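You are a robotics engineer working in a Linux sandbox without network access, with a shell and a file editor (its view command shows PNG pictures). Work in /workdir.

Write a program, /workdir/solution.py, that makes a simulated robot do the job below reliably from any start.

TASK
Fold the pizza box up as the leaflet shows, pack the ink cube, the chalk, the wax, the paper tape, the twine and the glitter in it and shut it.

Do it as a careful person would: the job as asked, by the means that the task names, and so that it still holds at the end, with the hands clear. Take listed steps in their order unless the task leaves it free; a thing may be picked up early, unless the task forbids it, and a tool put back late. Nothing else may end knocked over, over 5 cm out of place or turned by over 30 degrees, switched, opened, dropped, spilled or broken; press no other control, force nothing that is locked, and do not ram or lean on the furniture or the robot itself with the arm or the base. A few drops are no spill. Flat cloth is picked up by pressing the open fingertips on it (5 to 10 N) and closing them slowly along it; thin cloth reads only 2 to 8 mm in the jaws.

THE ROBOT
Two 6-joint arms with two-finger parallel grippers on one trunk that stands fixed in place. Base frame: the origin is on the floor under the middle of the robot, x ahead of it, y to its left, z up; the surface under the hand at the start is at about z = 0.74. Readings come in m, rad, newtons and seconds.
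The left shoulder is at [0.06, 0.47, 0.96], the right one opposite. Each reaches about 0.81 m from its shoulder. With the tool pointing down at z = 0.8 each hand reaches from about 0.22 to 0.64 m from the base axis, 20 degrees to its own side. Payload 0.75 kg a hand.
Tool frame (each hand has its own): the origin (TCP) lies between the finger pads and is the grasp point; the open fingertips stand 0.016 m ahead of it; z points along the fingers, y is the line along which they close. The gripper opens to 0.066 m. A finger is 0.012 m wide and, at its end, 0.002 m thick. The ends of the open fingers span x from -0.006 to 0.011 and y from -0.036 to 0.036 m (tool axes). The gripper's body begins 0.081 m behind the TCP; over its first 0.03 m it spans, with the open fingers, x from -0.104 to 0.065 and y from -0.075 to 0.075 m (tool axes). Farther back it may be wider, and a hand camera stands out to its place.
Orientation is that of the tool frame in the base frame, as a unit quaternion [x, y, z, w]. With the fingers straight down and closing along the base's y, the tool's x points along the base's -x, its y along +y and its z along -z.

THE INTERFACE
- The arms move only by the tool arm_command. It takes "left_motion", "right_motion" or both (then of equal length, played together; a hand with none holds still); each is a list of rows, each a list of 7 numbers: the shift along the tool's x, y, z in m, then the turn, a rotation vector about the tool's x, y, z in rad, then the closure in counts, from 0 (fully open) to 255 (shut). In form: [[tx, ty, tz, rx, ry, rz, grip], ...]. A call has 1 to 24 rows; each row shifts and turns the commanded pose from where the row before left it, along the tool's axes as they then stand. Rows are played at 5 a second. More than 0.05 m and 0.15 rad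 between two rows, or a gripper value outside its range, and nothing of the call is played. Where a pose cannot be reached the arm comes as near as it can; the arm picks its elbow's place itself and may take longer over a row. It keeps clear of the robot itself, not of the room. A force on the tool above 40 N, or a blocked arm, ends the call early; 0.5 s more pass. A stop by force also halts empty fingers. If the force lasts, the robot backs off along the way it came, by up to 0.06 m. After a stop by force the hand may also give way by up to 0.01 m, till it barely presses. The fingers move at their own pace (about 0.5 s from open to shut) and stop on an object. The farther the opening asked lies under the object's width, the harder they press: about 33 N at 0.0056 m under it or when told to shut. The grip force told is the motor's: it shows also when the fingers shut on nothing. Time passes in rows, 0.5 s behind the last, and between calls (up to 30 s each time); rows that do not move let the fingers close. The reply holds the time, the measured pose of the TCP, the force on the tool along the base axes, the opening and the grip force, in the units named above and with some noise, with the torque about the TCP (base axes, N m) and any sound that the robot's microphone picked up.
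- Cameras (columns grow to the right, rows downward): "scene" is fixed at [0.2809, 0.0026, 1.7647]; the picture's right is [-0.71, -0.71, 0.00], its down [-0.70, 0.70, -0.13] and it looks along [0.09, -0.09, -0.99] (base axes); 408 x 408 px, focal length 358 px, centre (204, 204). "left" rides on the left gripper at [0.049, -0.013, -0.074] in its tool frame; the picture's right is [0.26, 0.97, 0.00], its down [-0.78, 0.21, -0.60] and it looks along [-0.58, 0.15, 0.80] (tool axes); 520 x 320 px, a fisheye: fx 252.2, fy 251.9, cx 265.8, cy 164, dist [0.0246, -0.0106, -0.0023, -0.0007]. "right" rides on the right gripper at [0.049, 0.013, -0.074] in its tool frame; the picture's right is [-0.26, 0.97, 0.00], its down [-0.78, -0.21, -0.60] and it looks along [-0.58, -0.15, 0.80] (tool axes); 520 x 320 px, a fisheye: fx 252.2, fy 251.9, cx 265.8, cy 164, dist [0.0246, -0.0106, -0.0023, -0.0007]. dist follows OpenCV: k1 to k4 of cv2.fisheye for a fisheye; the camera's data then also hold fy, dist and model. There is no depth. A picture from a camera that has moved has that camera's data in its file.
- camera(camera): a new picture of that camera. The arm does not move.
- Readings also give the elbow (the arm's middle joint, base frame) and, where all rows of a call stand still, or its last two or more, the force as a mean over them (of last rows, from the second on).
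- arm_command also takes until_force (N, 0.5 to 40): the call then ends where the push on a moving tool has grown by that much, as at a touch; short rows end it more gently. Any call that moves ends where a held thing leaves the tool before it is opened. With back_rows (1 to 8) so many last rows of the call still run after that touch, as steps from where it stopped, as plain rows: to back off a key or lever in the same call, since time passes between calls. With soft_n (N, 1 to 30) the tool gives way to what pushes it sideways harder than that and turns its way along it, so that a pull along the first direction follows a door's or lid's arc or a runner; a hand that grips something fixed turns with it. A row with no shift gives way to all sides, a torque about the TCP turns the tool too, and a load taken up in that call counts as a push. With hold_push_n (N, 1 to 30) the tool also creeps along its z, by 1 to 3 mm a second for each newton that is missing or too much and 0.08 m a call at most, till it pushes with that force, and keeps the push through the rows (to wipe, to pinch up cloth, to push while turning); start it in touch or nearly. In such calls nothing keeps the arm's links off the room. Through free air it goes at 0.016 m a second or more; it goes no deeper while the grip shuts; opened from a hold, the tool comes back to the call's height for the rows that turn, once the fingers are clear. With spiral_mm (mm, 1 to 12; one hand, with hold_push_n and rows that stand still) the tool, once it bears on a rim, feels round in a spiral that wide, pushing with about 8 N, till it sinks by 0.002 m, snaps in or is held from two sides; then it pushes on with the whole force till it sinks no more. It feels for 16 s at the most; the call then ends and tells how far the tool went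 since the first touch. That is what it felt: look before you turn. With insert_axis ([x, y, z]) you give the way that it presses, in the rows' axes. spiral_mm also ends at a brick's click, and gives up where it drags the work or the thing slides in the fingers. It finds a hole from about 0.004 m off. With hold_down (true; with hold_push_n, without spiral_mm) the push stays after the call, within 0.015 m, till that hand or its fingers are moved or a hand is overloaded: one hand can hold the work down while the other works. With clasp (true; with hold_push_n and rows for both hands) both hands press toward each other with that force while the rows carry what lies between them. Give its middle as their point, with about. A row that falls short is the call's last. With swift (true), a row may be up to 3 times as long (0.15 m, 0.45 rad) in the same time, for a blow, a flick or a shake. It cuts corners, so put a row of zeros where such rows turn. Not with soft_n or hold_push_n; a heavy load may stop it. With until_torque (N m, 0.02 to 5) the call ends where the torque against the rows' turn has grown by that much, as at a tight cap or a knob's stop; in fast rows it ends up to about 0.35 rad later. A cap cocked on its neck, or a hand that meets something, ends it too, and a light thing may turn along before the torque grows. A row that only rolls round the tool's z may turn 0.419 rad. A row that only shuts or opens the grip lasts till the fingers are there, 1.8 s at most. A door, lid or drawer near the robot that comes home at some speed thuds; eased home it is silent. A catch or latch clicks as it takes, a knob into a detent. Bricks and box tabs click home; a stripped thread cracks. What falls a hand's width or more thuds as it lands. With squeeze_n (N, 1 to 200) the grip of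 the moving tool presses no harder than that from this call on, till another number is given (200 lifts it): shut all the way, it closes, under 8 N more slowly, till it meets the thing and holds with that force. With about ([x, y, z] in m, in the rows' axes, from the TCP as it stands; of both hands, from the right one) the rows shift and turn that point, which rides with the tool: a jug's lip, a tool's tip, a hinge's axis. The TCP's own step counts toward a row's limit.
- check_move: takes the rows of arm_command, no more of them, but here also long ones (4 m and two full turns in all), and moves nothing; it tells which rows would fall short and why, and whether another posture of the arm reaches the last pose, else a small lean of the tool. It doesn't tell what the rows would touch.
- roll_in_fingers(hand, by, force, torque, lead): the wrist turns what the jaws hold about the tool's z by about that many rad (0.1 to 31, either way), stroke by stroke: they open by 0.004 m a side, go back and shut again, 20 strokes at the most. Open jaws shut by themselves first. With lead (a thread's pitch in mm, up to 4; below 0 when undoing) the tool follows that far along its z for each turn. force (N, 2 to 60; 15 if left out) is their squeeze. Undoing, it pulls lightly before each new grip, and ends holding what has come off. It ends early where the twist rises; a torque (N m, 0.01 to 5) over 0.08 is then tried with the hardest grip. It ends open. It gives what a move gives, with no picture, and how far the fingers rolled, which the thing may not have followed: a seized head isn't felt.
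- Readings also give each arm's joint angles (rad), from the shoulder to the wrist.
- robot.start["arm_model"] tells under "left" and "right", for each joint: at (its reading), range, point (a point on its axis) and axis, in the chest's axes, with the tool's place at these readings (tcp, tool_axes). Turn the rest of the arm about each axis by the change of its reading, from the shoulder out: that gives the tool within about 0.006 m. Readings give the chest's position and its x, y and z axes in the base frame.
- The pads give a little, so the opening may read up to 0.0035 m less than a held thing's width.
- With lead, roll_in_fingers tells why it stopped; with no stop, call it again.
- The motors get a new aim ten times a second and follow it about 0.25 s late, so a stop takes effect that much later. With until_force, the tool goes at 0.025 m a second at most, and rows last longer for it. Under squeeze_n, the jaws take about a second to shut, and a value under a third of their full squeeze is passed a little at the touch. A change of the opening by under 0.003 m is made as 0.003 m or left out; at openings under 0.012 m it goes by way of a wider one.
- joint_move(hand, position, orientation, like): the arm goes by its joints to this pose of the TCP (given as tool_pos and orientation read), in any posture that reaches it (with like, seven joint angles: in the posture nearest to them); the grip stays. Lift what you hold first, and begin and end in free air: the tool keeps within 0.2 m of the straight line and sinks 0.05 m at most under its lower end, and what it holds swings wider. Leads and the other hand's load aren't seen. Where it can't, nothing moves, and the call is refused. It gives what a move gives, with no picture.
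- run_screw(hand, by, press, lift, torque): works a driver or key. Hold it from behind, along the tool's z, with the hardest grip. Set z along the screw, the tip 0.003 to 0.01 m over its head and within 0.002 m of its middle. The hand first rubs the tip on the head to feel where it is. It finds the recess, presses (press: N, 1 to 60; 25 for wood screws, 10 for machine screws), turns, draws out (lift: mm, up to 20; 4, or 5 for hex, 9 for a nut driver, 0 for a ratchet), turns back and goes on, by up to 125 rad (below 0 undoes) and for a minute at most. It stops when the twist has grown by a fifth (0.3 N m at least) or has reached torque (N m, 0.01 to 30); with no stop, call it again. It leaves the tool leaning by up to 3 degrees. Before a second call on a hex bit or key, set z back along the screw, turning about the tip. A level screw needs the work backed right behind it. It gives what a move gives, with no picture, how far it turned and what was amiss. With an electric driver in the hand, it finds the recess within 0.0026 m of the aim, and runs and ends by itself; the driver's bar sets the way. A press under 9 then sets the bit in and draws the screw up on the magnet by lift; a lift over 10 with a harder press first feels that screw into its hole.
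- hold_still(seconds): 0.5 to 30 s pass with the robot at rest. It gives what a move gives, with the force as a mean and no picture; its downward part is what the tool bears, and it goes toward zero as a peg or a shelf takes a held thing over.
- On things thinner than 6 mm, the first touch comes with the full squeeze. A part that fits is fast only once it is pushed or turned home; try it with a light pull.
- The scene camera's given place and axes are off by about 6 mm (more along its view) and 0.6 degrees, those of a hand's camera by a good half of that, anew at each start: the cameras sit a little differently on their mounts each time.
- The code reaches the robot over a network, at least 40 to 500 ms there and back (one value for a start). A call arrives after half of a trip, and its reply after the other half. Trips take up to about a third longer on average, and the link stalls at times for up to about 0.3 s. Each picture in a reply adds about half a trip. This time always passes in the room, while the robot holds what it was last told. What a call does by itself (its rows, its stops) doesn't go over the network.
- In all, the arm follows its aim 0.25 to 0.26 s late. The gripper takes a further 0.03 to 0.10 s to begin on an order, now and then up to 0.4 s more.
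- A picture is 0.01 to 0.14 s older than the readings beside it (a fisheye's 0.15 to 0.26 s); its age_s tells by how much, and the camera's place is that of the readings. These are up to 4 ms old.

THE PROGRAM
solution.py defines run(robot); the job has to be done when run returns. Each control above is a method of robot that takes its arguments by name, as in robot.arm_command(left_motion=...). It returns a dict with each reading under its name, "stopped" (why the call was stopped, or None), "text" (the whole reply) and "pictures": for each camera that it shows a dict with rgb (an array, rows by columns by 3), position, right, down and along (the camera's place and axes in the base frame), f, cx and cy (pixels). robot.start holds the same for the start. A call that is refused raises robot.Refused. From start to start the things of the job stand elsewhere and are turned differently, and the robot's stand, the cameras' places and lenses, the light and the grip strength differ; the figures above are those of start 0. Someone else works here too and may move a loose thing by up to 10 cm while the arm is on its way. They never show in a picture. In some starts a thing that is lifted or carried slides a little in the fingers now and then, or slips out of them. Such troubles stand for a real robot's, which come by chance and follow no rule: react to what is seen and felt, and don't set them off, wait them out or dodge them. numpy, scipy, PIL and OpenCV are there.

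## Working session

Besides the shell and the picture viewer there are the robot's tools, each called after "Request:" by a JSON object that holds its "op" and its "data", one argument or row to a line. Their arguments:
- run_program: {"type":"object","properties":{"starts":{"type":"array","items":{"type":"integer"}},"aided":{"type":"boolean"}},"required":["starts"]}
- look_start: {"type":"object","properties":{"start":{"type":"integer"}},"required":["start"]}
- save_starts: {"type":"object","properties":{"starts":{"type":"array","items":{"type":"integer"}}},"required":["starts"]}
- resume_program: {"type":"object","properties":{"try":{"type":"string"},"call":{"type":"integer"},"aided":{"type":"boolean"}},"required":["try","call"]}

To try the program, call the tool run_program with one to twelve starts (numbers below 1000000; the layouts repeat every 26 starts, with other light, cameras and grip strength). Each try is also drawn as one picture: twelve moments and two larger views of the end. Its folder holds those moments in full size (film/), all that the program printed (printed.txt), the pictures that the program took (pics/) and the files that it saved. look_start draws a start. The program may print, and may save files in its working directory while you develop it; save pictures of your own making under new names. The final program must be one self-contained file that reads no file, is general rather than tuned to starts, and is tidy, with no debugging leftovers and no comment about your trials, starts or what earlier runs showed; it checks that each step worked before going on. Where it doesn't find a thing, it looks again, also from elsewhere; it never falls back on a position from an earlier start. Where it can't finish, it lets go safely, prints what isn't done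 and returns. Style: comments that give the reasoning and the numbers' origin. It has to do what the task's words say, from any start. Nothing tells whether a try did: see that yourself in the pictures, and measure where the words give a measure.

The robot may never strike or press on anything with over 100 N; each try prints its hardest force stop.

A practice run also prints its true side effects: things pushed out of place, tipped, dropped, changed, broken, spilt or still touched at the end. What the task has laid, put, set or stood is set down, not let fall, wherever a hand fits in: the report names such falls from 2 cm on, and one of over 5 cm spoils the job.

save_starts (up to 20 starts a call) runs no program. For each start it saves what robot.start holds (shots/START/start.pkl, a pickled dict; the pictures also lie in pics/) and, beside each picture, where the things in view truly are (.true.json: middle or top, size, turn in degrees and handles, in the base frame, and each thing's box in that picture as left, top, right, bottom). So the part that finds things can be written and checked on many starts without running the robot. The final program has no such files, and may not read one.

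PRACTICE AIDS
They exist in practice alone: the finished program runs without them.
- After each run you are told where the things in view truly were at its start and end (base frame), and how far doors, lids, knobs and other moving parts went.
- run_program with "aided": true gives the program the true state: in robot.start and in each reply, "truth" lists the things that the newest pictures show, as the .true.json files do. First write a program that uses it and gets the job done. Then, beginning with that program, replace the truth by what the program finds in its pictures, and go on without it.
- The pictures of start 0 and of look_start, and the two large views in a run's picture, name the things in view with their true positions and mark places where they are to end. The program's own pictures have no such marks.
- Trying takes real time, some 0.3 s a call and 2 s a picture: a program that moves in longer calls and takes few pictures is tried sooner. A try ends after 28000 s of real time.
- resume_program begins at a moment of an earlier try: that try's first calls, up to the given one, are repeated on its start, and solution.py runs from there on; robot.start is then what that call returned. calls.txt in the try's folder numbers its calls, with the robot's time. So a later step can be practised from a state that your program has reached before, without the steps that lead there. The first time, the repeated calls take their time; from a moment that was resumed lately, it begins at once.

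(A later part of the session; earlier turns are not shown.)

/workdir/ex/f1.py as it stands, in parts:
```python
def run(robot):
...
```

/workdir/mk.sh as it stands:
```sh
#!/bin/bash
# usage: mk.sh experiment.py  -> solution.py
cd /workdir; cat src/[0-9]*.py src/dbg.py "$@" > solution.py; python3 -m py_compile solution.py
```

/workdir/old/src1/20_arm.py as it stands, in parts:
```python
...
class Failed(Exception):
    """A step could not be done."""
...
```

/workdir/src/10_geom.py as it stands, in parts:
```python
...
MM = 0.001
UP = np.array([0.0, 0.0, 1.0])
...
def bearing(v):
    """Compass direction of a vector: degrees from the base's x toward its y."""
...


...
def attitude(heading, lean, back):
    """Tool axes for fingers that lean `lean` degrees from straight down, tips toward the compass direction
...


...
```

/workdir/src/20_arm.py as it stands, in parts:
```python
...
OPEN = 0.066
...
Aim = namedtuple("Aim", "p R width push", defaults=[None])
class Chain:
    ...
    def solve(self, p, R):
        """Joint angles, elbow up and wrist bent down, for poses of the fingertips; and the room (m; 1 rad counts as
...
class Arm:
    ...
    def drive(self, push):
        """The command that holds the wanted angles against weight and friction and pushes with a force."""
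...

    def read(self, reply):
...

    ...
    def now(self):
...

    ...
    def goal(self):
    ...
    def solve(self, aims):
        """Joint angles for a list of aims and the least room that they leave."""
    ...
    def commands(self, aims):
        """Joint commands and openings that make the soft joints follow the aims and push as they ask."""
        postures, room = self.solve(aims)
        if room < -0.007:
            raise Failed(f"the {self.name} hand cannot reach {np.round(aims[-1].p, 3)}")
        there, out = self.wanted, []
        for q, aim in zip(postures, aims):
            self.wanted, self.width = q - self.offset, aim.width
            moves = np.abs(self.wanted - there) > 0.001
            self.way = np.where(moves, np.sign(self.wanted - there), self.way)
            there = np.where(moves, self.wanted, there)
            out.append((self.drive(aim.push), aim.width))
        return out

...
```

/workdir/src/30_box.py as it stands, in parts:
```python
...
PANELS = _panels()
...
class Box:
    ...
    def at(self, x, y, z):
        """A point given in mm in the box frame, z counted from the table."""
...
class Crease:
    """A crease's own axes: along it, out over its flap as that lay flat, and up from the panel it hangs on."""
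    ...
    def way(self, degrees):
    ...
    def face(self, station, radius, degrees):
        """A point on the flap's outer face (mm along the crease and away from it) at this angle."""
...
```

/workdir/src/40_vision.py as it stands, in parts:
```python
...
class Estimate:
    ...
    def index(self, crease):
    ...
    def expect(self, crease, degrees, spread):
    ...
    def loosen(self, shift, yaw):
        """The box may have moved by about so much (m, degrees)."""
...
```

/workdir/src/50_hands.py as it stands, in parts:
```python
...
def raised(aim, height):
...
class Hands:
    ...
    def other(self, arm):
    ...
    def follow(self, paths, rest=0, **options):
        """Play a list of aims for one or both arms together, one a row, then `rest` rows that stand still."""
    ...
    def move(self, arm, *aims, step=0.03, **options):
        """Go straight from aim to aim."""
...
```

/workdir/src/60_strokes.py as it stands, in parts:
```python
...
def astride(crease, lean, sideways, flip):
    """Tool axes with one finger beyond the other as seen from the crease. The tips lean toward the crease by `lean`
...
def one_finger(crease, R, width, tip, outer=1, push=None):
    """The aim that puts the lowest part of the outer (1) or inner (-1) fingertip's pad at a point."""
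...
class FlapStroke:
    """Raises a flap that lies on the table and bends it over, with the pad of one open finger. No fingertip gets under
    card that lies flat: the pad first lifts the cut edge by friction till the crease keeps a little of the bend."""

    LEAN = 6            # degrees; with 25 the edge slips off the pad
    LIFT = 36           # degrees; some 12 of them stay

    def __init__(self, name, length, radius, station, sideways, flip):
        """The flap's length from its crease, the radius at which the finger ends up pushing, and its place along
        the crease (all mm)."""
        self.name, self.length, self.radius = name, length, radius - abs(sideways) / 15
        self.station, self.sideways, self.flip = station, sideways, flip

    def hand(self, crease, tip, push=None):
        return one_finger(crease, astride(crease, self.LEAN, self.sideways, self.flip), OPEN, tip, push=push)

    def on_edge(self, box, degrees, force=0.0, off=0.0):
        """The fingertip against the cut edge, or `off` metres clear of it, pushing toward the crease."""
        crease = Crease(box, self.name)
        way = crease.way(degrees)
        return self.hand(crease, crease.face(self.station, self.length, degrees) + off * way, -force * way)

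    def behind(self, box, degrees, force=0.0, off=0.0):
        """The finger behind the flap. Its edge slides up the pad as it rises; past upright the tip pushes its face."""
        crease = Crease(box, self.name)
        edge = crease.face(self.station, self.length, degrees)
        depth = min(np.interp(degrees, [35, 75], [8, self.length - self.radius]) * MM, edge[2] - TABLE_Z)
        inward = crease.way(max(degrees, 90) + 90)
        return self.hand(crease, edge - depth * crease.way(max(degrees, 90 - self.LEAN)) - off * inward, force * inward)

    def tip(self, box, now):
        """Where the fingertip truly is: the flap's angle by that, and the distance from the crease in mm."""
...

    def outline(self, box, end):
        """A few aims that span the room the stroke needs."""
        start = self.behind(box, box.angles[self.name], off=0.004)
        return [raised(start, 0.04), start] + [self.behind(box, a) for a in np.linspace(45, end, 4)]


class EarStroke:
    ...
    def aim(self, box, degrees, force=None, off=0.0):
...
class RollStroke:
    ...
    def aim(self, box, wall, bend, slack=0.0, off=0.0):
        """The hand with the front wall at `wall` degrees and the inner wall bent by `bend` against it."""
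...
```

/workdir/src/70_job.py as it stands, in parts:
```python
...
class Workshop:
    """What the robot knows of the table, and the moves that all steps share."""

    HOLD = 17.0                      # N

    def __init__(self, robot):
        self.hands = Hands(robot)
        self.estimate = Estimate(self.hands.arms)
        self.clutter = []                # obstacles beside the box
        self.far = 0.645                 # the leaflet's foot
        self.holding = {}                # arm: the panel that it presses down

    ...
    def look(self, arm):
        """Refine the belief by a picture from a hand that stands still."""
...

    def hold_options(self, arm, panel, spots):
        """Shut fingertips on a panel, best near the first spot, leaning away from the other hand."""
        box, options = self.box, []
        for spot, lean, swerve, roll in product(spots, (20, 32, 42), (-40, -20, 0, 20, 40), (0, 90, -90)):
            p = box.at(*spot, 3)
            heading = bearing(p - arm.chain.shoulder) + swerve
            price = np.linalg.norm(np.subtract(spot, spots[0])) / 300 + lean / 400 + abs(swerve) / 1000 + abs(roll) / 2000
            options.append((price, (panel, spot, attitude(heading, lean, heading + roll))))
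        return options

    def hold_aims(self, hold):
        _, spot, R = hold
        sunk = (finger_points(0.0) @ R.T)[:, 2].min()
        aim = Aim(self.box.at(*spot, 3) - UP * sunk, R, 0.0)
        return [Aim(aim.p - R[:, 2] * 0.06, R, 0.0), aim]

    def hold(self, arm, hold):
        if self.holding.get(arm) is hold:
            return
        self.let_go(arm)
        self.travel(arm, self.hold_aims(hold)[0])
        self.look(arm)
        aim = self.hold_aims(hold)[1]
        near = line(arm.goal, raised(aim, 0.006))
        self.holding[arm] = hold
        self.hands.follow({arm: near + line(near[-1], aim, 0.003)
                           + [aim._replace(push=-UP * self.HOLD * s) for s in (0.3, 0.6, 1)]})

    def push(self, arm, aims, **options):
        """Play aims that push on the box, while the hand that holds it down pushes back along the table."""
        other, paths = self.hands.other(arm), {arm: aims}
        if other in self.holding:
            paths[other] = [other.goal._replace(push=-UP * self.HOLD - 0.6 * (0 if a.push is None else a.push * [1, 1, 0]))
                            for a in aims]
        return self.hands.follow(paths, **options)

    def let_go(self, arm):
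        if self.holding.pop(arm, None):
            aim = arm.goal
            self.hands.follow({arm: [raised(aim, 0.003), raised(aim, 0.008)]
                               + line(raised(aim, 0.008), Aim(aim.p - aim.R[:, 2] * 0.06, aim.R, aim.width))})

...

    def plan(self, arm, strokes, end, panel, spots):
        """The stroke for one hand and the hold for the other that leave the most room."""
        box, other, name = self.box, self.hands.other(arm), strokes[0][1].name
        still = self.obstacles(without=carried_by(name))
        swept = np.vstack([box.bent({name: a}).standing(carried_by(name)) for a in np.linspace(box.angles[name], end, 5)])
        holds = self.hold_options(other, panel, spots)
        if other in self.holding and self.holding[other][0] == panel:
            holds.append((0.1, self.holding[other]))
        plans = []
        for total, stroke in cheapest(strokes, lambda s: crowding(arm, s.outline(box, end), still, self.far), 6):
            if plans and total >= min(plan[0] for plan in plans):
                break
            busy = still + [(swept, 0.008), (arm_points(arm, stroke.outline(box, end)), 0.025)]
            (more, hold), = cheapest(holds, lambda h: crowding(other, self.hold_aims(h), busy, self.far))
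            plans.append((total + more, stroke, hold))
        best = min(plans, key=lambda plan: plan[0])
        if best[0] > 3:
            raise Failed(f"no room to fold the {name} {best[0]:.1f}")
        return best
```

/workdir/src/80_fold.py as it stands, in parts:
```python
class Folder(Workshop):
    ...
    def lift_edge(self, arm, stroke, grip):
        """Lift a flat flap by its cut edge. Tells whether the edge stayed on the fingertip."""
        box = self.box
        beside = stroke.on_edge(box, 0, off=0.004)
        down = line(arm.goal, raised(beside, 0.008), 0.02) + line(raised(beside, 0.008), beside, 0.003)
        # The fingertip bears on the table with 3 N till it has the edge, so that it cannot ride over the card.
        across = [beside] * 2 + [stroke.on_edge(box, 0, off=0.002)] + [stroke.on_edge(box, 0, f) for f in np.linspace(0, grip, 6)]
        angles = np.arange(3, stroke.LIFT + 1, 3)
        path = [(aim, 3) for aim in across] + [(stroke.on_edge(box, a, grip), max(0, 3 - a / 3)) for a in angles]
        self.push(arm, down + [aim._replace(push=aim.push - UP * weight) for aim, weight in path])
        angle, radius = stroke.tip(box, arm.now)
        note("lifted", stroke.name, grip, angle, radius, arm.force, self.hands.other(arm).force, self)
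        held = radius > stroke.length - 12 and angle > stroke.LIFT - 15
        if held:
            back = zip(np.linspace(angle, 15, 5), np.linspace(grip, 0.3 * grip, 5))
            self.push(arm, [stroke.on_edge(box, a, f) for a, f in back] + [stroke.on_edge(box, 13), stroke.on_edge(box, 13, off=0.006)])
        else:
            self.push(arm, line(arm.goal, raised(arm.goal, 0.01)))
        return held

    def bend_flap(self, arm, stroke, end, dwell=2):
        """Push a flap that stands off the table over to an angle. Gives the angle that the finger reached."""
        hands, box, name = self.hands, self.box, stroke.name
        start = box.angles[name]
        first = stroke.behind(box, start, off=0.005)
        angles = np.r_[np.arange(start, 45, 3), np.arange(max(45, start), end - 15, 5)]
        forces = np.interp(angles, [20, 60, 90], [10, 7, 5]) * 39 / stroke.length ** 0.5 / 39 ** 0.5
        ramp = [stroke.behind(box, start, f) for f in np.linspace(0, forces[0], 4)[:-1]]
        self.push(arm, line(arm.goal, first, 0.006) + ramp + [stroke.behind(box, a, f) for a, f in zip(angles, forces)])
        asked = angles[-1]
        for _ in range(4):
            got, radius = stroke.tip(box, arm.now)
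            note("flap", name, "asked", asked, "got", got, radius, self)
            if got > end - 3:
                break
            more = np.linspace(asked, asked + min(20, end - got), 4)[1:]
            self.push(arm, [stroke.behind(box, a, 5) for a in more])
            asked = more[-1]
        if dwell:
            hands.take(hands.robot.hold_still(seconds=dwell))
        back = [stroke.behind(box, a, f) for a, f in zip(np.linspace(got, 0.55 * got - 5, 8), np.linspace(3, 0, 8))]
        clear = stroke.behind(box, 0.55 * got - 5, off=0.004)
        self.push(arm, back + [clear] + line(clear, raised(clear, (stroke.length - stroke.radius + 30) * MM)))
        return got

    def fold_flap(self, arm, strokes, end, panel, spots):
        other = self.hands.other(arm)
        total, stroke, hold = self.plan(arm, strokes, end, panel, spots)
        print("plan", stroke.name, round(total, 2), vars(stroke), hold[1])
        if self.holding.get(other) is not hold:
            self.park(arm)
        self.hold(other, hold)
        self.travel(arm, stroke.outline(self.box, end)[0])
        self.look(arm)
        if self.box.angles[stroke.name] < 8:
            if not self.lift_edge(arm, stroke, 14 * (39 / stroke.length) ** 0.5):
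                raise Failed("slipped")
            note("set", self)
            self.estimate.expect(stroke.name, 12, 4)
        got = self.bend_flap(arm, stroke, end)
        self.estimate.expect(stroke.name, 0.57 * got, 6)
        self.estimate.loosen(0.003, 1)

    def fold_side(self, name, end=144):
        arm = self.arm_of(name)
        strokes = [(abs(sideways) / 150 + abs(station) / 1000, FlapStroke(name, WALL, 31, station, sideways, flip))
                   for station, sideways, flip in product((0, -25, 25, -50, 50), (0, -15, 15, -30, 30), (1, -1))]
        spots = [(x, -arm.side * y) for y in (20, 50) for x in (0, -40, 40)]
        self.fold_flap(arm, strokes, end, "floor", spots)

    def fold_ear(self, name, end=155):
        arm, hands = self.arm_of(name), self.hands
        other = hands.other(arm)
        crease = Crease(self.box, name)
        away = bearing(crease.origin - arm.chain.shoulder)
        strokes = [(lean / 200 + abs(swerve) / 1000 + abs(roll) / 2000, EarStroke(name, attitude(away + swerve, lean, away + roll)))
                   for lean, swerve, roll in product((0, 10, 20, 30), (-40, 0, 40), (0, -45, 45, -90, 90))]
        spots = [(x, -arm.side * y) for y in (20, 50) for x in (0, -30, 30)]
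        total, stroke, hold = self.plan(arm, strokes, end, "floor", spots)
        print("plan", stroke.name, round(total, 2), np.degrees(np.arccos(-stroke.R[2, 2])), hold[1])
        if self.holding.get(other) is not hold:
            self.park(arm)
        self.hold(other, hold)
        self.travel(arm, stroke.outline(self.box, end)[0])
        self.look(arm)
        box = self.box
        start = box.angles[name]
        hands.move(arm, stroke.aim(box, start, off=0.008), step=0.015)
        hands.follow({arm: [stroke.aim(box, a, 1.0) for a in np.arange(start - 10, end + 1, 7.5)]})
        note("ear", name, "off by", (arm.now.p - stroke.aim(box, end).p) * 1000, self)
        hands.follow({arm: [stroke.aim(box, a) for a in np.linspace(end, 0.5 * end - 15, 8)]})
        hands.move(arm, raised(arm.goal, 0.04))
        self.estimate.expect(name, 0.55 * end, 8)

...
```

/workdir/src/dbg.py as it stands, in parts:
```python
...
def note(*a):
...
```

Request:
{"op": "resume_program", "data": {
  "try": "026_start0",
  "call": 25,
  "aided": true
}}

```text
start 0: the program crashed; ended at 92 s after 9 calls; force stops 0; side effects: kit box is still touched; picture: runs/029_start0/film.png
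truly, at the start (base frame, m): pizza box middle [0.36, -0.014, 0.741], turned -94.0 degrees; ink cube middle [0.562, 0.249, 0.757], turned 103.0 degrees; pizza box inside top [0.361, -0.014, 0.743], turned -94.0 degrees; chalk middle [0.491, 0.226, 0.757], turned 108.0 degrees; wax middle [0.42, 0.203, 0.757], turned 113.0 degrees; paper tape middle [0.436, -0.245, 0.757], turned 116.0 degrees; twine middle [0.372, -0.283, 0.757], turned 121.0 degrees; glitter middle [0.307, -0.321, 0.757], turned 126.0 degrees; pizza box right side middle [0.353, -0.12, 0.741], turned to 0.0 degrees (shut 90.0, open 0.0); pizza box right back ear middle [0.441, -0.125, 0.741], turned to 0.0 degrees (shut 90.0, open 0.0); second narrow board middle [0.372, -0.283, 0.744], turned 121.0 degrees; pizza box right front ear middle [0.263, -0.114, 0.741], turned to 0.0 degrees (shut 90.0, open 0.0); pizza box right lid wing middle [0.528, -0.121, 0.741], turned to 0.0 degrees (shut 90.0, open 0.0); pizza box back wall middle [0.448, -0.02, 0.741], turned to -0.0 degrees (shut 90.0, open 0.0); pizza box left side middle [0.366, 0.092, 0.741], turned to 0.0 degrees (shut 90.0, open 0.0); pizza box left front ear middle [0.277, 0.097, 0.741], turned to 0.0 degrees (shut 90.0, open 0.0)
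truly, at the end (base frame, m): pizza box middle [0.364, -0.019, 0.741], turned -97.0 degrees; ink cube middle [0.562, 0.249, 0.757], turned 103.0 degrees; pizza box inside top [0.365, -0.019, 0.743], turned -97.0 degrees; chalk middle [0.491, 0.226, 0.757], turned 108.0 degrees; wax middle [0.42, 0.203, 0.757], turned 113.0 degrees; paper tape middle [0.436, -0.245, 0.757], turned 116.0 degrees; twine middle [0.372, -0.283, 0.757], turned 121.0 degrees; glitter middle [0.307, -0.321, 0.757], turned 126.0 degrees; pizza box left side middle [0.377, 0.087, 0.741], turned to -0.0 degrees (shut 90.0, open 0.0); pizza box right side middle [0.35, -0.124, 0.741], turned to 0.1 degrees (shut 90.0, open 0.0); pizza box right front ear middle [0.261, -0.113, 0.742], turned to 0.0 degrees (shut 90.0, open 0.0); pizza box front wall middle [0.275, -0.008, 0.741], turned to 0.1 degrees (shut 90.0, open 0.0); pizza box left back ear middle [0.464, 0.075, 0.742], turned to 0.0 degrees (shut 90.0, open 0.0); pizza box wall top middle [0.253, -0.005, 0.742], turned to -0.0 degrees (shut 90.0, open 0.0); pizza box inner wall middle [0.23, -0.002, 0.742], turned to -0.0 degrees (shut 90.0, open 0.0); pizza box left front ear middle [0.287, 0.098, 0.742], turned to 0.0 degrees (shut 90.0, open 0.0)
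truly, parts that move: pizza box right side turns from 90 (shut) to 0 (open) degrees: 0 at the start, 0 to 0.1 on the way, 0.1 at the end; pizza box right back ear turns from 90 (shut) to 0 (open) degrees: 0 at the start, 0 to 0 on the way, 0 at the end; pizza box right front ear turns from 90 (shut) to 0 (open) degrees: 0 at the start, 0 to 0 on the way, 0 at the end; pizza box right lid wing turns from 90 (shut) to 0 (open) degrees: 0 at the start, 0 to 0 on the way, 0 at the end; pizza box back wall turns from 90 (shut) to 0 (open) degrees: -0 at the start, -0 to 0.1 on the way, 0.1 at the end; pizza box left side turns from 90 (shut) to 0 (open) degrees: 0 at the start, 0 to 0 on the way, -0 at the end; pizza box left front ear turns from 90 (shut) to 0 (open) degrees: 0 at the start, 0 to 0 on the way, 0 at the end; pizza box front wall turns from 90 (shut) to 0 (open) degrees: -0 at the start, -0 to 0.1 on the way, 0.1 at the end
plan side+ 0.42 {'name': 'side+', 'length': 39.0, 'radius': 31.0, 'station': 25, 'sideways': 0, 'flip': 1} (-40, -50)
[33] lifted side+ 14.0 83.7 16.9 [ 6.8 -9.1 -5.8] [-0.2 -5.3 26.3] | T: {} [364. -19.  -7.   0.]
Traceback (most recent call last):
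  File "solution.py", line 1277, in run
    W.fold_side("side" + m)
    ~~~~~~~~~~~^^^^^^^^^^^^
  File "solution.py", line 1110, in fold_side
    self.fold_flap(arm, strokes, end, "floor", spots)
    ~~~~~~~~~~~~~~^^^^^^^^^^^^^^^^^^^^^^^^^^^^^^^^^^^
  File "solution.py", line 1098, in fold_flap
    raise Failed("slipped")
devsol.Failed: slipped
```

```bash
cd /workdir && python3 - <<'E'
s=open('src/60_strokes.py').read()
s=s.replace('''    def hand(self, crease, tip, push=None):
        return one_finger(crease, astride(crease, self.LEAN, self.sideways, self.flip), OPEN, tip, push=push)
''','''    def hand(self, crease, degrees, tip, push):
        """The idle finger stays over the card; as the flap rises it can come in and make room for the other hand."""
        width = np.interp(degrees, [40, 80], [OPEN, 0.024])
        return one_finger(crease, astride(crease, self.LEAN, self.sideways, self.flip), width, tip, push=push)
''').replace("self.hand(crease, crease.face(","self.hand(crease, degrees, crease.face(").replace("return self.hand(crease, edge - depth * crease.way(max(degrees, 90 - self.LEAN)) - off * inward, force * inward)",
"""tip = edge - depth * crease.way(max(degrees, 90 - self.LEAN)) - off * inward
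        return self.hand(crease, degrees, tip, force * inward)""")
s=s.replace('''    def outline(self, box, end):
        """A few aims that span the room the stroke needs."""''','''    def hold_spots(self):
        """Where to hold the box, with a price. Off the line of the push the box turns, far from the crease it tips."""
        parent, point, axis, _ = PANELS[self.name]
        along, inward = np.abs(axis), np.array([axis[1], -axis[0]])
        return [(abs(aside) / 80 + (deep - 70) / 200, parent, point + (self.station + aside) * along + deep * inward)
                for aside in (0, -15, 15, -30, 30) for deep in (70, 85, 100, 115)]

    def outline(self, box, end):
        """A few aims that span the room the stroke needs."""''')
s=s.replace('''    def outline(self, box, end):
        start = self.aim(box, box.angles[self.name], off=0.008)''','''    def hold_spots(self):
        sign = 1 if self.name[-1] == "+" else -1
        return [(abs(x) / 300 + y / 500, "floor", (x, -sign * y)) for x in (0, -25, 25) for y in (0, 20, 40)]

    def outline(self, box, end):
        start = self.aim(box, box.angles[self.name], off=0.008)''')
s=s.replace('''    def outline(self, box, end):
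        start = self.aim(box, box.angles["front"]''','''    def hold_spots(self):
        return [(abs(y - self.station) / 300 + x / 300, "floor", (x, y)) for x in (0, 20, 40) for y in range(-60, 61, 20)]

    def outline(self, box, end):
        start = self.aim(box, box.angles["front"]''')
open('src/60_strokes.py','w').write(s)
s=open('src/70_job.py').read()
a=s.index("    def hold_options("); b=s.index("    def hold_aims(")
s=s[:a]+'''    def hold_options(self, arm, spots):
        """Shut fingertips on a panel, leaning away from the other hand."""
        box, options = self.box, []
        for price, panel, spot in spots:
            if cv2.pointPolygonTest(np.float32(PANELS[panel][3]), tuple(map(float, spot)), True) < 12:
                continue
            away = bearing(box.at(*spot, 3) - arm.chain.shoulder)
            for lean, swerve, roll in product((22, 32, 42), (-40, -20, 0, 20, 40), (0, 90, -90)):
                R = attitude(away + swerve, lean, away + swerve + roll)
                options.append((price + lean / 400 + abs(swerve) / 1000 + abs(roll) / 2000, (panel, tuple(spot), R)))
        return options

'''+s[b:]
s=s.replace("def plan(self, arm, strokes, end, panel, spots):","def plan(self, arm, strokes, end):")
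s=s.replace('''        holds = self.hold_options(other, panel, spots)
        if other in self.holding and self.holding[other][0] == panel:
            holds.append((0.1, self.holding[other]))
''','')
s=s.replace('''            busy = still''','''            holds = self.hold_options(other, stroke.hold_spots())
            if other in self.holding:             # staying where it is saves the other hand a trip
                panel, spot, _ = self.holding[other]
                holds += [(price + np.linalg.norm(np.subtract(place, spot)) / 80, self.holding[other])
                          for price, parent, place in stroke.hold_spots() if parent == panel]
            busy = still''')
open('src/70_job.py','w').write(s)
s=open('src/80_fold.py').read()
s=s.replace("def fold_flap(self, arm, strokes, end, panel, spots):","def fold_flap(self, arm, strokes, end):").replace("self.plan(arm, strokes, end, panel, spots)","self.plan(arm, strokes, end)").replace('''self.plan(arm, strokes, end, "floor", spots)''',"self.plan(arm, strokes, end)")
s=s.replace("        spots = [(x, -arm.side * y) for y in (20, 50) for x in (0, -40, 40)]\n","").replace("        spots = [(x, -arm.side * y) for y in (20, 50) for x in (0, -30, 30)]\n","").replace('''self.fold_flap(arm, strokes, end, "floor", spots)''',"self.fold_flap(arm, strokes, end)")
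s=s.replace("abs(station) / 1000, FlapStroke","abs(station) / 300, FlapStroke")
open('src/80_fold.py','w').write(s)
E
./mk.sh ex/f1.py
```

```text
(no output)
```

Request:
{"op": "resume_program", "data": {
  "try": "026_start0",
  "call": 25,
  "aided": true
}}

```text
start 0: the program crashed; ended at 102 s after 10 calls; force stops 0; side effects: kit box is still touched; picture: runs/030_start0/film.png
truly, at the start (base frame, m): pizza box middle [0.36, -0.014, 0.741], turned -94.0 degrees; ink cube middle [0.562, 0.249, 0.757], turned 103.0 degrees; pizza box inside top [0.361, -0.014, 0.743], turned -94.0 degrees; chalk middle [0.491, 0.226, 0.757], turned 108.0 degrees; wax middle [0.42, 0.203, 0.757], turned 113.0 degrees; paper tape middle [0.436, -0.245, 0.757], turned 116.0 degrees; twine middle [0.372, -0.283, 0.757], turned 121.0 degrees; glitter middle [0.307, -0.321, 0.757], turned 126.0 degrees; pizza box right side middle [0.353, -0.12, 0.741], turned to 0.0 degrees (shut 90.0, open 0.0); pizza box right back ear middle [0.441, -0.125, 0.741], turned to 0.0 degrees (shut 90.0, open 0.0); second narrow board middle [0.372, -0.283, 0.744], turned 121.0 degrees; pizza box right front ear middle [0.263, -0.114, 0.741], turned to 0.0 degrees (shut 90.0, open 0.0); pizza box right lid wing middle [0.528, -0.121, 0.741], turned to 0.0 degrees (shut 90.0, open 0.0); pizza box back wall middle [0.448, -0.02, 0.741], turned to -0.0 degrees (shut 90.0, open 0.0); pizza box left side middle [0.366, 0.092, 0.741], turned to 0.0 degrees (shut 90.0, open 0.0); pizza box left front ear middle [0.277, 0.097, 0.741], turned to 0.0 degrees (shut 90.0, open 0.0)
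truly, at the end (base frame, m): pizza box middle [0.362, -0.016, 0.741], turned -95.0 degrees; ink cube middle [0.562, 0.249, 0.757], turned 103.0 degrees; pizza box inside top [0.364, -0.016, 0.743], turned -95.0 degrees; chalk middle [0.491, 0.226, 0.757], turned 108.0 degrees; wax middle [0.42, 0.203, 0.757], turned 113.0 degrees; paper tape middle [0.436, -0.245, 0.757], turned 116.0 degrees; twine middle [0.372, -0.283, 0.757], turned 121.0 degrees; pizza box left side middle [0.372, 0.089, 0.741], turned to 0.1 degrees (shut 90.0, open 0.0); pizza box right side middle [0.353, -0.122, 0.741], turned to 0.1 degrees (shut 90.0, open 0.0); pizza box front wall middle [0.274, -0.008, 0.741], turned to 0.0 degrees (shut 90.0, open 0.0); pizza box back wall middle [0.451, -0.025, 0.741], turned to 0.1 degrees (shut 90.0, open 0.0); pizza box left back ear middle [0.46, 0.081, 0.741], turned to 0.1 degrees (shut 90.0, open 0.0); pizza box left front ear middle [0.283, 0.097, 0.742], turned to 0.0 degrees (shut 90.0, open 0.0); pizza box right front ear middle [0.263, -0.113, 0.742], turned to 0.0 degrees (shut 90.0, open 0.0); pizza box right back ear middle [0.44, -0.13, 0.741], turned to 0.1 degrees (shut 90.0, open 0.0); pizza box wall top middle [0.251, -0.006, 0.742], turned to -0.0 degrees (shut 90.0, open 0.0)
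truly, parts that move: pizza box right side turns from 90 (shut) to 0 (open) degrees: 0 at the start, 0 to 0.1 on the way, 0.1 at the end; pizza box right back ear turns from 90 (shut) to 0 (open) degrees: 0 at the start, 0 to 0.1 on the way, 0.1 at the end; pizza box right front ear turns from 90 (shut) to 0 (open) degrees: 0 at the start, 0 to 0 on the way, 0 at the end; pizza box right lid wing turns from 90 (shut) to 0 (open) degrees: 0 at the start, 0 to 0 on the way, 0 at the end; pizza box back wall turns from 90 (shut) to 0 (open) degrees: -0 at the start, -0 to 0.1 on the way, 0.1 at the end; pizza box left side turns from 90 (shut) to 0 (open) degrees: 0 at the start, 0 to 13.2 on the way, 0.1 at the end; pizza box left front ear turns from 90 (shut) to 0 (open) degrees: 0 at the start, 0 to 0 on the way, 0 at the end; pizza box front wall turns from 90 (shut) to 0 (open) degrees: -0 at the start, -0 to -0 on the way, 0 at the end
plan side+ 0.74 {'name': 'side+', 'length': 39.0, 'radius': 31.0, 'station': 0, 'sideways': 0, 'flip': 1} (np.float64(0.0), np.float64(-28.5))
[34] lifted side+ 14.0 15.5 36.4 [  5.3   9.  -10.4] [-3.3 -9.8 31.2] | T: {'side+': 13} [362. -16.  -5.   0.]
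Traceback (most recent call last):
  File "solution.py", line 1296, in run
    W.fold_side("side" + m)
    ~~~~~~~~~~~^^^^^^^^^^^^
  File "solution.py", line 1130, in fold_side
    self.fold_flap(arm, strokes, end)
    ~~~~~~~~~~~~~~^^^^^^^^^^^^^^^^^^^
  File "solution.py", line 1119, in fold_flap
    raise Failed("slipped")
devsol.Failed: slipped
```

```bash
cd /workdir && python3 - <<'E'
s=open('src/80_fold.py').read()
a=s.index("        angles = np.arange(3, stroke.LIFT"); b=s.index("        if held:")
s=s[:a]+'''        self.push(arm, down + [aim._replace(push=aim.push - 3 * UP) for aim in across])
        angle, asked = 0.0, 0.0
        while asked < angle + 35 and angle < stroke.LIFT:
            # The push follows the flap's true angle, which lags behind the one asked for.
            push = stroke.on_edge(box, angle, grip).push
            self.push(arm, [stroke.on_edge(box, asked + more)._replace(push=push) for more in (2, 4, 6)])
            asked += 6
            angle, radius = stroke.tip(box, arm.now)
            note("lift", stroke.name, asked, angle, radius, arm.force, self.hands.other(arm).force, self)
            if radius < stroke.length - 12:
                break
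        held = radius > stroke.length - 12 and angle >= stroke.LIFT
'''+s[b:]
open('src/80_fold.py','w').write(s)
s=open('src/60_strokes.py').read()
s=s.replace("LIFT = 36 ","LIFT = 33 ")
open('src/60_strokes.py','w').write(s)
E
./mk.sh ex/f1.py
```

```text
(no output)
```

Request:
{"op": "resume_program", "data": {
  "try": "026_start0",
  "call": 25,
  "aided": true
}}

```text
start 0: the program crashed; ended at 103 s after 8 calls; force stops 1, the hardest at 40 N; side effects: kit box is still touched; kit box left side is still touched; picture: runs/031_start0/film.png
truly, at the start (base frame, m): pizza box middle [0.36, -0.014, 0.741], turned -94.0 degrees; ink cube middle [0.562, 0.249, 0.757], turned 103.0 degrees; pizza box inside top [0.361, -0.014, 0.743], turned -94.0 degrees; chalk middle [0.491, 0.226, 0.757], turned 108.0 degrees; wax middle [0.42, 0.203, 0.757], turned 113.0 degrees; paper tape middle [0.436, -0.245, 0.757], turned 116.0 degrees; twine middle [0.372, -0.283, 0.757], turned 121.0 degrees; glitter middle [0.307, -0.321, 0.757], turned 126.0 degrees; pizza box right side middle [0.353, -0.12, 0.741], turned to 0.0 degrees (shut 90.0, open 0.0); pizza box right back ear middle [0.441, -0.125, 0.741], turned to 0.0 degrees (shut 90.0, open 0.0); second narrow board middle [0.372, -0.283, 0.744], turned 121.0 degrees; pizza box right front ear middle [0.263, -0.114, 0.741], turned to 0.0 degrees (shut 90.0, open 0.0); pizza box right lid wing middle [0.528, -0.121, 0.741], turned to 0.0 degrees (shut 90.0, open 0.0); pizza box back wall middle [0.448, -0.02, 0.741], turned to -0.0 degrees (shut 90.0, open 0.0); pizza box left side middle [0.366, 0.092, 0.741], turned to 0.0 degrees (shut 90.0, open 0.0); pizza box left front ear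 middle [0.277, 0.097, 0.741], turned to 0.0 degrees (shut 90.0, open 0.0)
truly, at the end (base frame, m): pizza box middle [0.36, -0.015, 0.741], turned -94.0 degrees; ink cube middle [0.562, 0.249, 0.757], turned 103.0 degrees; pizza box inside top [0.362, -0.015, 0.743], turned -94.0 degrees; chalk middle [0.491, 0.226, 0.757], turned 108.0 degrees; wax middle [0.42, 0.203, 0.757], turned 113.0 degrees; paper tape middle [0.436, -0.245, 0.757], turned 116.0 degrees; twine middle [0.372, -0.283, 0.757], turned 121.0 degrees; pizza box left side middle [0.368, 0.091, 0.741], turned to 0.0 degrees (shut 90.0, open 0.0); pizza box right side middle [0.353, -0.121, 0.742], turned to 0.1 degrees (shut 90.0, open 0.0); pizza box left back ear middle [0.456, 0.084, 0.742], turned to 0.1 degrees (shut 90.0, open 0.0); pizza box front wall middle [0.272, -0.009, 0.742], turned to 0.0 degrees (shut 90.0, open 0.0); pizza box left front ear middle [0.278, 0.097, 0.742], turned to 0.0 degrees (shut 90.0, open 0.0); pizza box back wall middle [0.449, -0.021, 0.741], turned to 0.0 degrees (shut 90.0, open 0.0); pizza box right front ear middle [0.263, -0.114, 0.742], turned to 0.0 degrees (shut 90.0, open 0.0); pizza box right back ear middle [0.441, -0.127, 0.742], turned to 0.1 degrees (shut 90.0, open 0.0); pizza box wall top middle [0.249, -0.007, 0.742], turned to -0.0 degrees (shut 90.0, open 0.0)
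truly, parts that move: pizza box right side turns from 90 (shut) to 0 (open) degrees: 0 at the start, 0 to 0.1 on the way, 0.1 at the end; pizza box right back ear turns from 90 (shut) to 0 (open) degrees: 0 at the start, 0 to 0.1 on the way, 0.1 at the end; pizza box right front ear turns from 90 (shut) to 0 (open) degrees: 0 at the start, 0 to 0 on the way, 0 at the end; pizza box right lid wing turns from 90 (shut) to 0 (open) degrees: 0 at the start, 0 to 0 on the way, 0 at the end; pizza box back wall turns from 90 (shut) to 0 (open) degrees: -0 at the start, -0 to 0.1 on the way, 0 at the end; pizza box left side turns from 90 (shut) to 0 (open) degrees: 0 at the start, 0 to 0.1 on the way, 0 at the end; pizza box left front ear turns from 90 (shut) to 0 (open) degrees: 0 at the start, 0 to 0 on the way, 0 at the end; pizza box front wall turns from 90 (shut) to 0 (open) degrees: -0 at the start, -0 to -0 on the way, 0 at the end
plan side+ 0.74 {'name': 'side+', 'length': 39.0, 'radius': 31.0, 'station': 0, 'sideways': 0, 'flip': 1} (np.float64(0.0), np.float64(-28.5))
   !! call 33 arm_command stopped: stopped in row 14 (left hand): the force on the tool passed its limit at 40 N (the readings are from after the stop); the commanded pose is now the measured one
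Traceback (most recent call last):
  File "solution.py", line 1302, in run
    W.fold_side("side" + m)
    ~~~~~~~~~~~^^^^^^^^^^^^
  File "solution.py", line 1136, in fold_side
    self.fold_flap(arm, strokes, end)
    ~~~~~~~~~~~~~~^^^^^^^^^^^^^^^^^^^
  File "solution.py", line 1124, in fold_flap
    if not self.lift_edge(arm, stroke, 14 * (39 / stroke.length) ** 0.5):
           ~~~~~~~~~~~~~~^^^^^^^^^^^^^^^^^^^^^^^^^^^^^^^^^^^^^^^^^^^^^^^
  File "solution.py", line 1070, in lift_edge
    self.push(arm, down + [aim._replace(push=aim.push - 3 * UP) for aim in across])
    ~~~~~~~~~^^^^^^^^^^^^^^^^^^^^^^^^^^^^^^^^^^^^^^^^^^^^^^^^^^^^^^^^^^^^^^^^^^^^^^
  File "solution.py", line 1023, in push
    return self.hands.follow(paths, **options)
           ~~~~~~~~~~~~~~~~~^^^^^^^^^^^^^^^^^^
  File "solution.py", line 794, in follow
    raise Failed(f"the move was stopped: {reply['stopped'] or 'out of reach'}")
devsol.Failed: the move was stopped: stopped in row 14 (left hand): the force on the tool passed its limit at 40 N (the readings are from after the stop); the commanded pose is now the measured one
```

```bash
cd /workdir && python3 - <<'E'
s=open('src/80_fold.py').read()
s=s.replace("for f in np.linspace(0, grip, 6)]","for f in (0, 2, 4, 6)]")
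s=s.replace("""        self.push(arm, down + [aim._replace(push=aim.push - 3 * UP) for aim in across])
        angle, asked = 0.0, 0.0
""","""        across += [stroke.on_edge(box, 2, f) for f in np.linspace(8, grip, 3)]
        self.push(arm, down + [aim._replace(push=aim.push - 3 * UP) for aim in across])
        note("edge", *stroke.tip(box, arm.now), arm.force, self.hands.other(arm).force, self)
        angle, asked = 0.0, 2.0
""")
open('src/80_fold.py','w').write(s)
s=open('src/70_job.py').read()
s=s.replace("""for s in (0.3, 0.6, 1)]})
""","""for s in (0.3, 0.6, 1)]})
        arm.way[:] = 0                   # from here on the joints' friction helps to hold the box, whichever way
""")
open('src/70_job.py','w').write(s)
E
./mk.sh ex/f1.py
```

```text
(no output)
```

Request:
{"op": "resume_program", "data": {
  "try": "026_start0",
  "call": 25,
  "aided": true
}}

```text
start 0: the program crashed; ended at 112 s after 16 calls; force stops 0; side effects: kit box is still touched; picture: runs/032_start0/film.png
truly, at the start (base frame, m): pizza box middle [0.36, -0.014, 0.741], turned -94.0 degrees; ink cube middle [0.562, 0.249, 0.757], turned 103.0 degrees; pizza box inside top [0.361, -0.014, 0.743], turned -94.0 degrees; chalk middle [0.491, 0.226, 0.757], turned 108.0 degrees; wax middle [0.42, 0.203, 0.757], turned 113.0 degrees; paper tape middle [0.436, -0.245, 0.757], turned 116.0 degrees; twine middle [0.372, -0.283, 0.757], turned 121.0 degrees; glitter middle [0.307, -0.321, 0.757], turned 126.0 degrees; pizza box right side middle [0.353, -0.12, 0.741], turned to 0.0 degrees (shut 90.0, open 0.0); pizza box right back ear middle [0.441, -0.125, 0.741], turned to 0.0 degrees (shut 90.0, open 0.0); second narrow board middle [0.372, -0.283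, 0.744], turned 121.0 degrees; pizza box right front ear middle [0.263, -0.114, 0.741], turned to 0.0 degrees (shut 90.0, open 0.0); pizza box right lid wing middle [0.528, -0.121, 0.741], turned to 0.0 degrees (shut 90.0, open 0.0); pizza box back wall middle [0.448, -0.02, 0.741], turned to -0.0 degrees (shut 90.0, open 0.0); pizza box left side middle [0.366, 0.092, 0.741], turned to 0.0 degrees (shut 90.0, open 0.0); pizza box left front ear middle [0.277, 0.097, 0.741], turned to 0.0 degrees (shut 90.0, open 0.0)
truly, at the end (base frame, m): pizza box middle [0.364, -0.019, 0.741], turned -97.0 degrees; ink cube middle [0.562, 0.249, 0.757], turned 103.0 degrees; pizza box inside top [0.366, -0.02, 0.743], turned -97.0 degrees; chalk middle [0.491, 0.226, 0.757], turned 108.0 degrees; wax middle [0.42, 0.203, 0.757], turned 113.0 degrees; paper tape middle [0.436, -0.245, 0.757], turned 116.0 degrees; twine middle [0.372, -0.283, 0.757], turned 121.0 degrees; pizza box left side middle [0.377, 0.086, 0.745], turned to 9.1 degrees (shut 90.0, open 0.0); pizza box right side middle [0.351, -0.125, 0.741], turned to 0.1 degrees (shut 90.0, open 0.0); pizza box front wall middle [0.276, -0.009, 0.741], turned to 0.0 degrees (shut 90.0, open 0.0); pizza box back wall middle [0.452, -0.03, 0.741], turned to 0.1 degrees (shut 90.0, open 0.0); pizza box left front ear middle [0.287, 0.096, 0.745], turned to -0.0 degrees (shut 90.0, open 0.0); pizza box left back ear middle [0.464, 0.075, 0.745], turned to 0.1 degrees (shut 90.0, open 0.0); pizza box right front ear middle [0.262, -0.114, 0.742], turned to 0.0 degrees (shut 90.0, open 0.0); pizza box right back ear middle [0.439, -0.135, 0.742], turned to 0.1 degrees (shut 90.0, open 0.0); pizza box wall top middle [0.253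, -0.006, 0.742], turned to -0.0 degrees (shut 90.0, open 0.0)
truly, parts that move: pizza box right side turns from 90 (shut) to 0 (open) degrees: 0 at the start, 0 to 0.1 on the way, 0.1 at the end; pizza box right back ear turns from 90 (shut) to 0 (open) degrees: 0 at the start, 0 to 0.1 on the way, 0.1 at the end; pizza box right front ear turns from 90 (shut) to 0 (open) degrees: 0 at the start, 0 to 0 on the way, 0 at the end; pizza box right lid wing turns from 90 (shut) to 0 (open) degrees: 0 at the start, 0 to 0 on the way, 0 at the end; pizza box back wall turns from 90 (shut) to 0 (open) degrees: -0 at the start, -0 to 0.1 on the way, 0.1 at the end; pizza box left side turns from 90 (shut) to 0 (open) degrees: 0 at the start, 0 to 25.5 on the way, 9.1 at the end; pizza box left front ear turns from 90 (shut) to 0 (open) degrees: 0 at the start, 0 to 0 on the way, -0 at the end; pizza box front wall turns from 90 (shut) to 0 (open) degrees: -0 at the start, -0 to -0 on the way, 0 at the end
plan side+ 0.74 {'name': 'side+', 'length': 39.0, 'radius': 31.0, 'station': 0, 'sideways': 0, 'flip': 1} (np.float64(0.0), np.float64(-28.5))
[33] edge 3.7 34.9 [-4.4 21.5 -1.5] [ 1.8 -7.5 24.6] | T: {'side+': 2} [363. -18.  -6.   0.]
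[34] lift side+ 8.0 7.6 33.9 [ 0.7 14.4 -9.5] [-1.9 -9.6 26.1] | T: {'side+': 5} [364. -19.  -7.   0.]
[35] lift side+ 14.0 10.0 33.6 [  7.2   7.7 -10.9] [ -1.9 -10.9  25.9] | T: {'side+': 8} [364. -19.  -7.   0.]
[36] lift side+ 20.0 17.8 33.8 [  8.8   4.4 -10.2] [-1.5 -9.8 25.7] | T: {'side+': 14} [364. -19.  -7.   0.]
[37] lift side+ 26.0 19.5 33.7 [  2.8  12.3 -10.7] [-0.8 -9.1 25.7] | T: {'side+': 15} [364. -19.  -7.   0.]
[38] lift side+ 32.0 28.0 34.0 [ 4.1 11.1 -9.4] [-0.8 -8.8 24.3] | T: {'side+': 24} [364. -19.  -7.   0.]
[39] lift side+ 38.0 30.7 34.3 [ 5.   9.5 -8.4] [-0.2 -5.7 24.2] | T: {'side+': 26} [364. -19.  -7.   0.]
[40] lift side+ 44.0 96.4 23.0 [ 0.6 -1.9 -5.4] [-2.5 -7.8 23.9] | T: {'side+': 9} [364. -19.  -7.   0.]
Traceback (most recent call last):
  File "solution.py", line 1305, in run
    W.fold_side("side" + m)
    ~~~~~~~~~~~^^^^^^^^^^^^
  File "solution.py", line 1139, in fold_side
    self.fold_flap(arm, strokes, end)
    ~~~~~~~~~~~~~~^^^^^^^^^^^^^^^^^^^
  File "solution.py", line 1128, in fold_flap
    raise Failed("slipped")
devsol.Failed: slipped
```

```bash
cd /workdir && python3 - <<'E'
s=open('src/80_fold.py').read()
a=s.index("        angle, asked = 0.0, 2.0"); b=s.index("    def bend_flap(")
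s=s[:a]+'''        angle, asked = 0.0, 2.0
        table = arm.now.p[2] - 0.001
        while asked < angle + 35 and angle < stroke.LIFT:
            # The push follows the flap's true angle, which lags behind the one asked for.
            push = stroke.on_edge(box, angle, grip).push
            self.push(arm, [stroke.on_edge(box, asked + more)._replace(push=push) for more in (2, 4)])
            asked += 4
            rise, slid = stroke.lifted(box, arm.now)
            note("lift", stroke.name, asked, rise, slid, arm.force, self.hands.other(arm).force, self)
            if slid > 0.016:
                self.push(arm, [Aim(arm.now.p + UP * 0.005, arm.goal.R, OPEN)])
                break
            angle = rise
        else:
            back = zip(np.linspace(angle, 10, 4), np.linspace(grip, 0.3 * grip, 4))
            self.push(arm, [stroke.on_edge(box, a, f) for a, f in back] + [stroke.on_edge(box, 10, off=0.004)])
        self.hands.move(arm, raised(beside, 0.04), rest=1)
        return angle

'''+s[b:]
s=s.replace("        table = arm.now.p[2] - 0.001\n","")
s=s.replace('''            if not self.lift_edge(arm, stroke, 14 * (39 / stroke.length) ** 0.5):
                raise Failed("slipped")
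            note("set", self)
            self.estimate.expect(stroke.name, 12, 4)
''','''            angle = self.lift_edge(arm, stroke, 14 * (39 / stroke.length) ** 0.5)
            if angle < 17:
                raise Failed("slipped")
            self.estimate.expect(stroke.name, 0.6 * (angle - 11), 2)
            self.estimate.loosen(0.003, 2)
            self.look(arm)
            note("set", self.box.angles[stroke.name], self)
''')
open('src/80_fold.py','w').write(s)
s=open('src/60_strokes.py').read()
s=s.replace("LIFT = 33 ","LIFT = 22 ").replace("some 12 of them","some 8 of them")
s=s.replace('''    def hold_spots(self):
        """Where''','''    def lifted(self, box, now):
        """While lifting: the flap's angle by the fingertip's height, and how far (m) that has run on toward the crease."""
        crease = Crease(box, self.name)
        tip = now.p - one_finger(crease, now.R, now.width, np.zeros(3)).p - crease.origin
        angle = np.arcsin(np.clip((tip @ crease.up + 0.0005) / (self.length * MM), -1, 1))
        return np.degrees(angle), self.length * MM * np.cos(angle) - tip @ crease.out

    def hold_spots(self):
        """Where''',1)
open('src/60_strokes.py','w').write(s)
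s=open('src/70_job.py').read()
a=s.index("        other, paths = self.hands.other(arm), {arm: aims}"); b=s.index("    def let_go(")
s=s[:a]+'''        other, paths = self.hands.other(arm), {arm: aims}
        if other in self.holding:
            pushes = [np.zeros(3) if aim.push is None else aim.push for aim in aims]
            paths[other] = [Aim(None, None, 0.0, -UP * self.HOLD - 0.8 * push * [1, 1, 0]) for push in pushes]
        return self.hands.follow(paths, **options)

'''+s[b:]
s=s.replace("HOLD = 17.0 ","HOLD = 19.0 ")
open('src/70_job.py','w').write(s)
s=open('src/20_arm.py').read()
s=s.replace('''        postures, room = self.solve(aims)
        if room < -0.007:''','''        if aims[0].p is None:                  # stay, and only change the push
            return [(self.drive(aim.push), aim.width) for aim in aims]
        postures, room = self.solve(aims)
        if room < -0.007:''')
open('src/20_arm.py','w').write(s)
E
./mk.sh ex/f1.py
```

```text
(no output)
```

Request:
{"op": "resume_program", "data": {
  "try": "026_start0",
  "call": 25,
  "aided": true
}}

```text
start 0: the program crashed; ended at 300 s after 83 calls; force stops 1, the hardest at 40 N; side effects: kit box is still touched; kit box left front ear is still touched; picture: runs/033_start0/film.png
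truly, at the start (base frame, m): pizza box middle [0.36, -0.014, 0.741], turned -94.0 degrees; ink cube middle [0.562, 0.249, 0.757], turned 103.0 degrees; pizza box inside top [0.361, -0.014, 0.743], turned -94.0 degrees; chalk middle [0.491, 0.226, 0.757], turned 108.0 degrees; wax middle [0.42, 0.203, 0.757], turned 113.0 degrees; paper tape middle [0.436, -0.245, 0.757], turned 116.0 degrees; twine middle [0.372, -0.283, 0.757], turned 121.0 degrees; glitter middle [0.307, -0.321, 0.757], turned 126.0 degrees; pizza box right side middle [0.353, -0.12, 0.741], turned to 0.0 degrees (shut 90.0, open 0.0); pizza box right back ear middle [0.441, -0.125, 0.741], turned to 0.0 degrees (shut 90.0, open 0.0); second narrow board middle [0.372, -0.283, 0.744], turned 121.0 degrees; pizza box right front ear middle [0.263, -0.114, 0.741], turned to 0.0 degrees (shut 90.0, open 0.0); pizza box right lid wing middle [0.528, -0.121, 0.741], turned to 0.0 degrees (shut 90.0, open 0.0); pizza box back wall middle [0.448, -0.02, 0.741], turned to -0.0 degrees (shut 90.0, open 0.0); pizza box left side middle [0.366, 0.092, 0.741], turned to 0.0 degrees (shut 90.0, open 0.0); pizza box left front ear middle [0.277, 0.097, 0.741], turned to 0.0 degrees (shut 90.0, open 0.0)
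truly, at the end (base frame, m): pizza box middle [0.37, -0.017, 0.745], turned -93.0 degrees; ink cube middle [0.562, 0.249, 0.757], turned 103.0 degrees; pizza box inside top [0.372, -0.017, 0.746], turned -93.0 degrees; chalk middle [0.491, 0.226, 0.757], turned 108.0 degrees; wax middle [0.42, 0.203, 0.757], turned 113.0 degrees; paper tape middle [0.436, -0.245, 0.757], turned 116.0 degrees; pizza box left front ear middle [0.287, 0.056, 0.762], turned to 27.1 degrees (shut 90.0, open 0.0); pizza box right back ear middle [0.443, -0.098, 0.767], turned to 61.0 degrees (shut 90.0, open 0.0); pizza box right side middle [0.365, -0.112, 0.762], turned to 64.6 degrees (shut 90.0, open 0.0); pizza box front wall middle [0.281, -0.012, 0.745], turned to -11.9 degrees (shut 90.0, open 0.0); pizza box back wall middle [0.458, -0.022, 0.742], turned to 2.7 degrees (shut 90.0, open 0.0); pizza box inner wall middle [0.236, -0.01, 0.741], turned to 2.6 degrees (shut 90.0, open 0.0); pizza box left side middle [0.375, 0.061, 0.763], turned to 114.5 degrees (shut 90.0, open 0.0); pizza box right front ear middle [0.296, -0.087, 0.776], turned to 77.4 degrees (shut 90.0, open 0.0); pizza box left back ear middle [0.463, 0.059, 0.759], turned to -7.0 degrees (shut 90.0, open 0.0); pizza box lid middle [0.542, -0.026, 0.742], turned to -0.1 degrees (shut 90.0, open 0.0)
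truly, parts that move: pizza box right side turns from 90 (shut) to 0 (open) degrees: 0 at the start, 0 to 139.4 on the way, 64.6 at the end; pizza box right back ear turns from 90 (shut) to 0 (open) degrees: 0 at the start, -10.7 to 153.2 on the way, 61 at the end; pizza box right front ear turns from 90 (shut) to 0 (open) degrees: 0 at the start, -10.7 to 150.3 on the way, 77.4 at the end; pizza box right lid wing turns from 90 (shut) to 0 (open) degrees: 0 at the start, 0 to 0 on the way, -0 at the end; pizza box back wall turns from 90 (shut) to 0 (open) degrees: -0 at the start, -0 to 2.8 on the way, 2.7 at the end; pizza box left side turns from 90 (shut) to 0 (open) degrees: 0 at the start, 0 to 143.6 on the way, 114.5 at the end; pizza box left front ear turns from 90 (shut) to 0 (open) degrees: 0 at the start, -21.1 to 27.1 on the way, 27.1 at the end; pizza box front wall turns from 90 (shut) to 0 (open) degrees: -0 at the start, -12 to -0 on the way, -11.9 at the end
lift side- 34.0 28.7 0.0 [ -1.9 -14.8  -3.8] [ 3.1  8.3 26.4] | T: {'side-': 29, 'side+': 82, 'back ear+': -7, 'front ear+': -7} [368. -17.  -5.   0.]
[71] set 11.4 | T: {'side-': 13, 'side+': 82, 'back ear+': -7, 'front ear+': -7} [368. -17.  -5.   0.]
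[73] flap side- asked 125.0 got 131.9 38.1 | T: {'side-': 129, 'side+': 82, 'back ear+': -7, 'front ear+': -7} [370. -15.  -4.   0.]
[74] flap side- asked 137.1 got 138.1 37.6 | T: {'side-': 135, 'side+': 82, 'back ear+': -7, 'front ear+': -7} [370. -15.  -4.   0.]
[75] flap side- asked 143.0 got 141.4 37.5 | T: {'side-': 138, 'side+': 82, 'front ear-': -7, 'back ear-': -7, 'back ear+': -7, 'front ear+': -7} [370. -15.  -4.   0.]
[78] rest | T: {'side+': 82, 'side-': 80, 'back ear+': -7, 'front ear+': -7} [370. -15.  -4.   0.]
checkpoint sides call 78
plan front ear- 0.57 0.0 (np.float64(0.0), np.float64(13.5))
[82] ear front ear- off by [1.8 2.2 3.9] | T: {'front ear-': 150, 'side-': 76, 'side+': 82, 'back ear+': -7, 'front ear+': -7} [369. -15.  -4.   0.]
[85] rest | T: {'front ear-': 78, 'side+': 82, 'back ear+': -7, 'front ear+': -7} [369. -15.  -4.   0.]
plan back ear- 0.41 0.0 (-25, 40)
[95] ear back ear- off by [0.7 0.4 2.1] | T: {'back ear-': 153, 'side-': 81, 'side+': 82, 'front ear+': -7} [367. -13.  -5.   0.]
[98] rest | T: {'side+': 82, 'back ear-': 61, 'front ear+': -7} [367. -13.  -5.   0.]
plan front ear+ 0.6 0.0 (25, -40)
   !! call 108 arm_command stopped: stopped in row 16 (left hand): the force on the tool passed its limit at 40 N (the readings are from after the stop); the commanded pose is now the measured one
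Traceback (most recent call last):
  File "solution.py", line 1323, in run
    W.fold_ear(e + m)
    ~~~~~~~~~~^^^^^^^
  File "solution.py", line 1170, in fold_ear
    hands.follow({arm: [stroke.aim(box, a, 1.0) for a in np.arange(start - 10, end + 1, 7.5)]})
    ~~~~~~~~~~~~^^^^^^^^^^^^^^^^^^^^^^^^^^^^^^^^^^^^^^^^^^^^^^^^^^^^^^^^^^^^^^^^^^^^^^^^^^^^^^^
  File "solution.py", line 796, in follow
    raise Failed(f"the move was stopped: {reply['stopped'] or 'out of reach'}")
devsol.Failed: the move was stopped: stopped in row 16 (left hand): the force on the tool passed its limit at 40 N (the readings are from after the stop); the commanded pose is now the measured one
```

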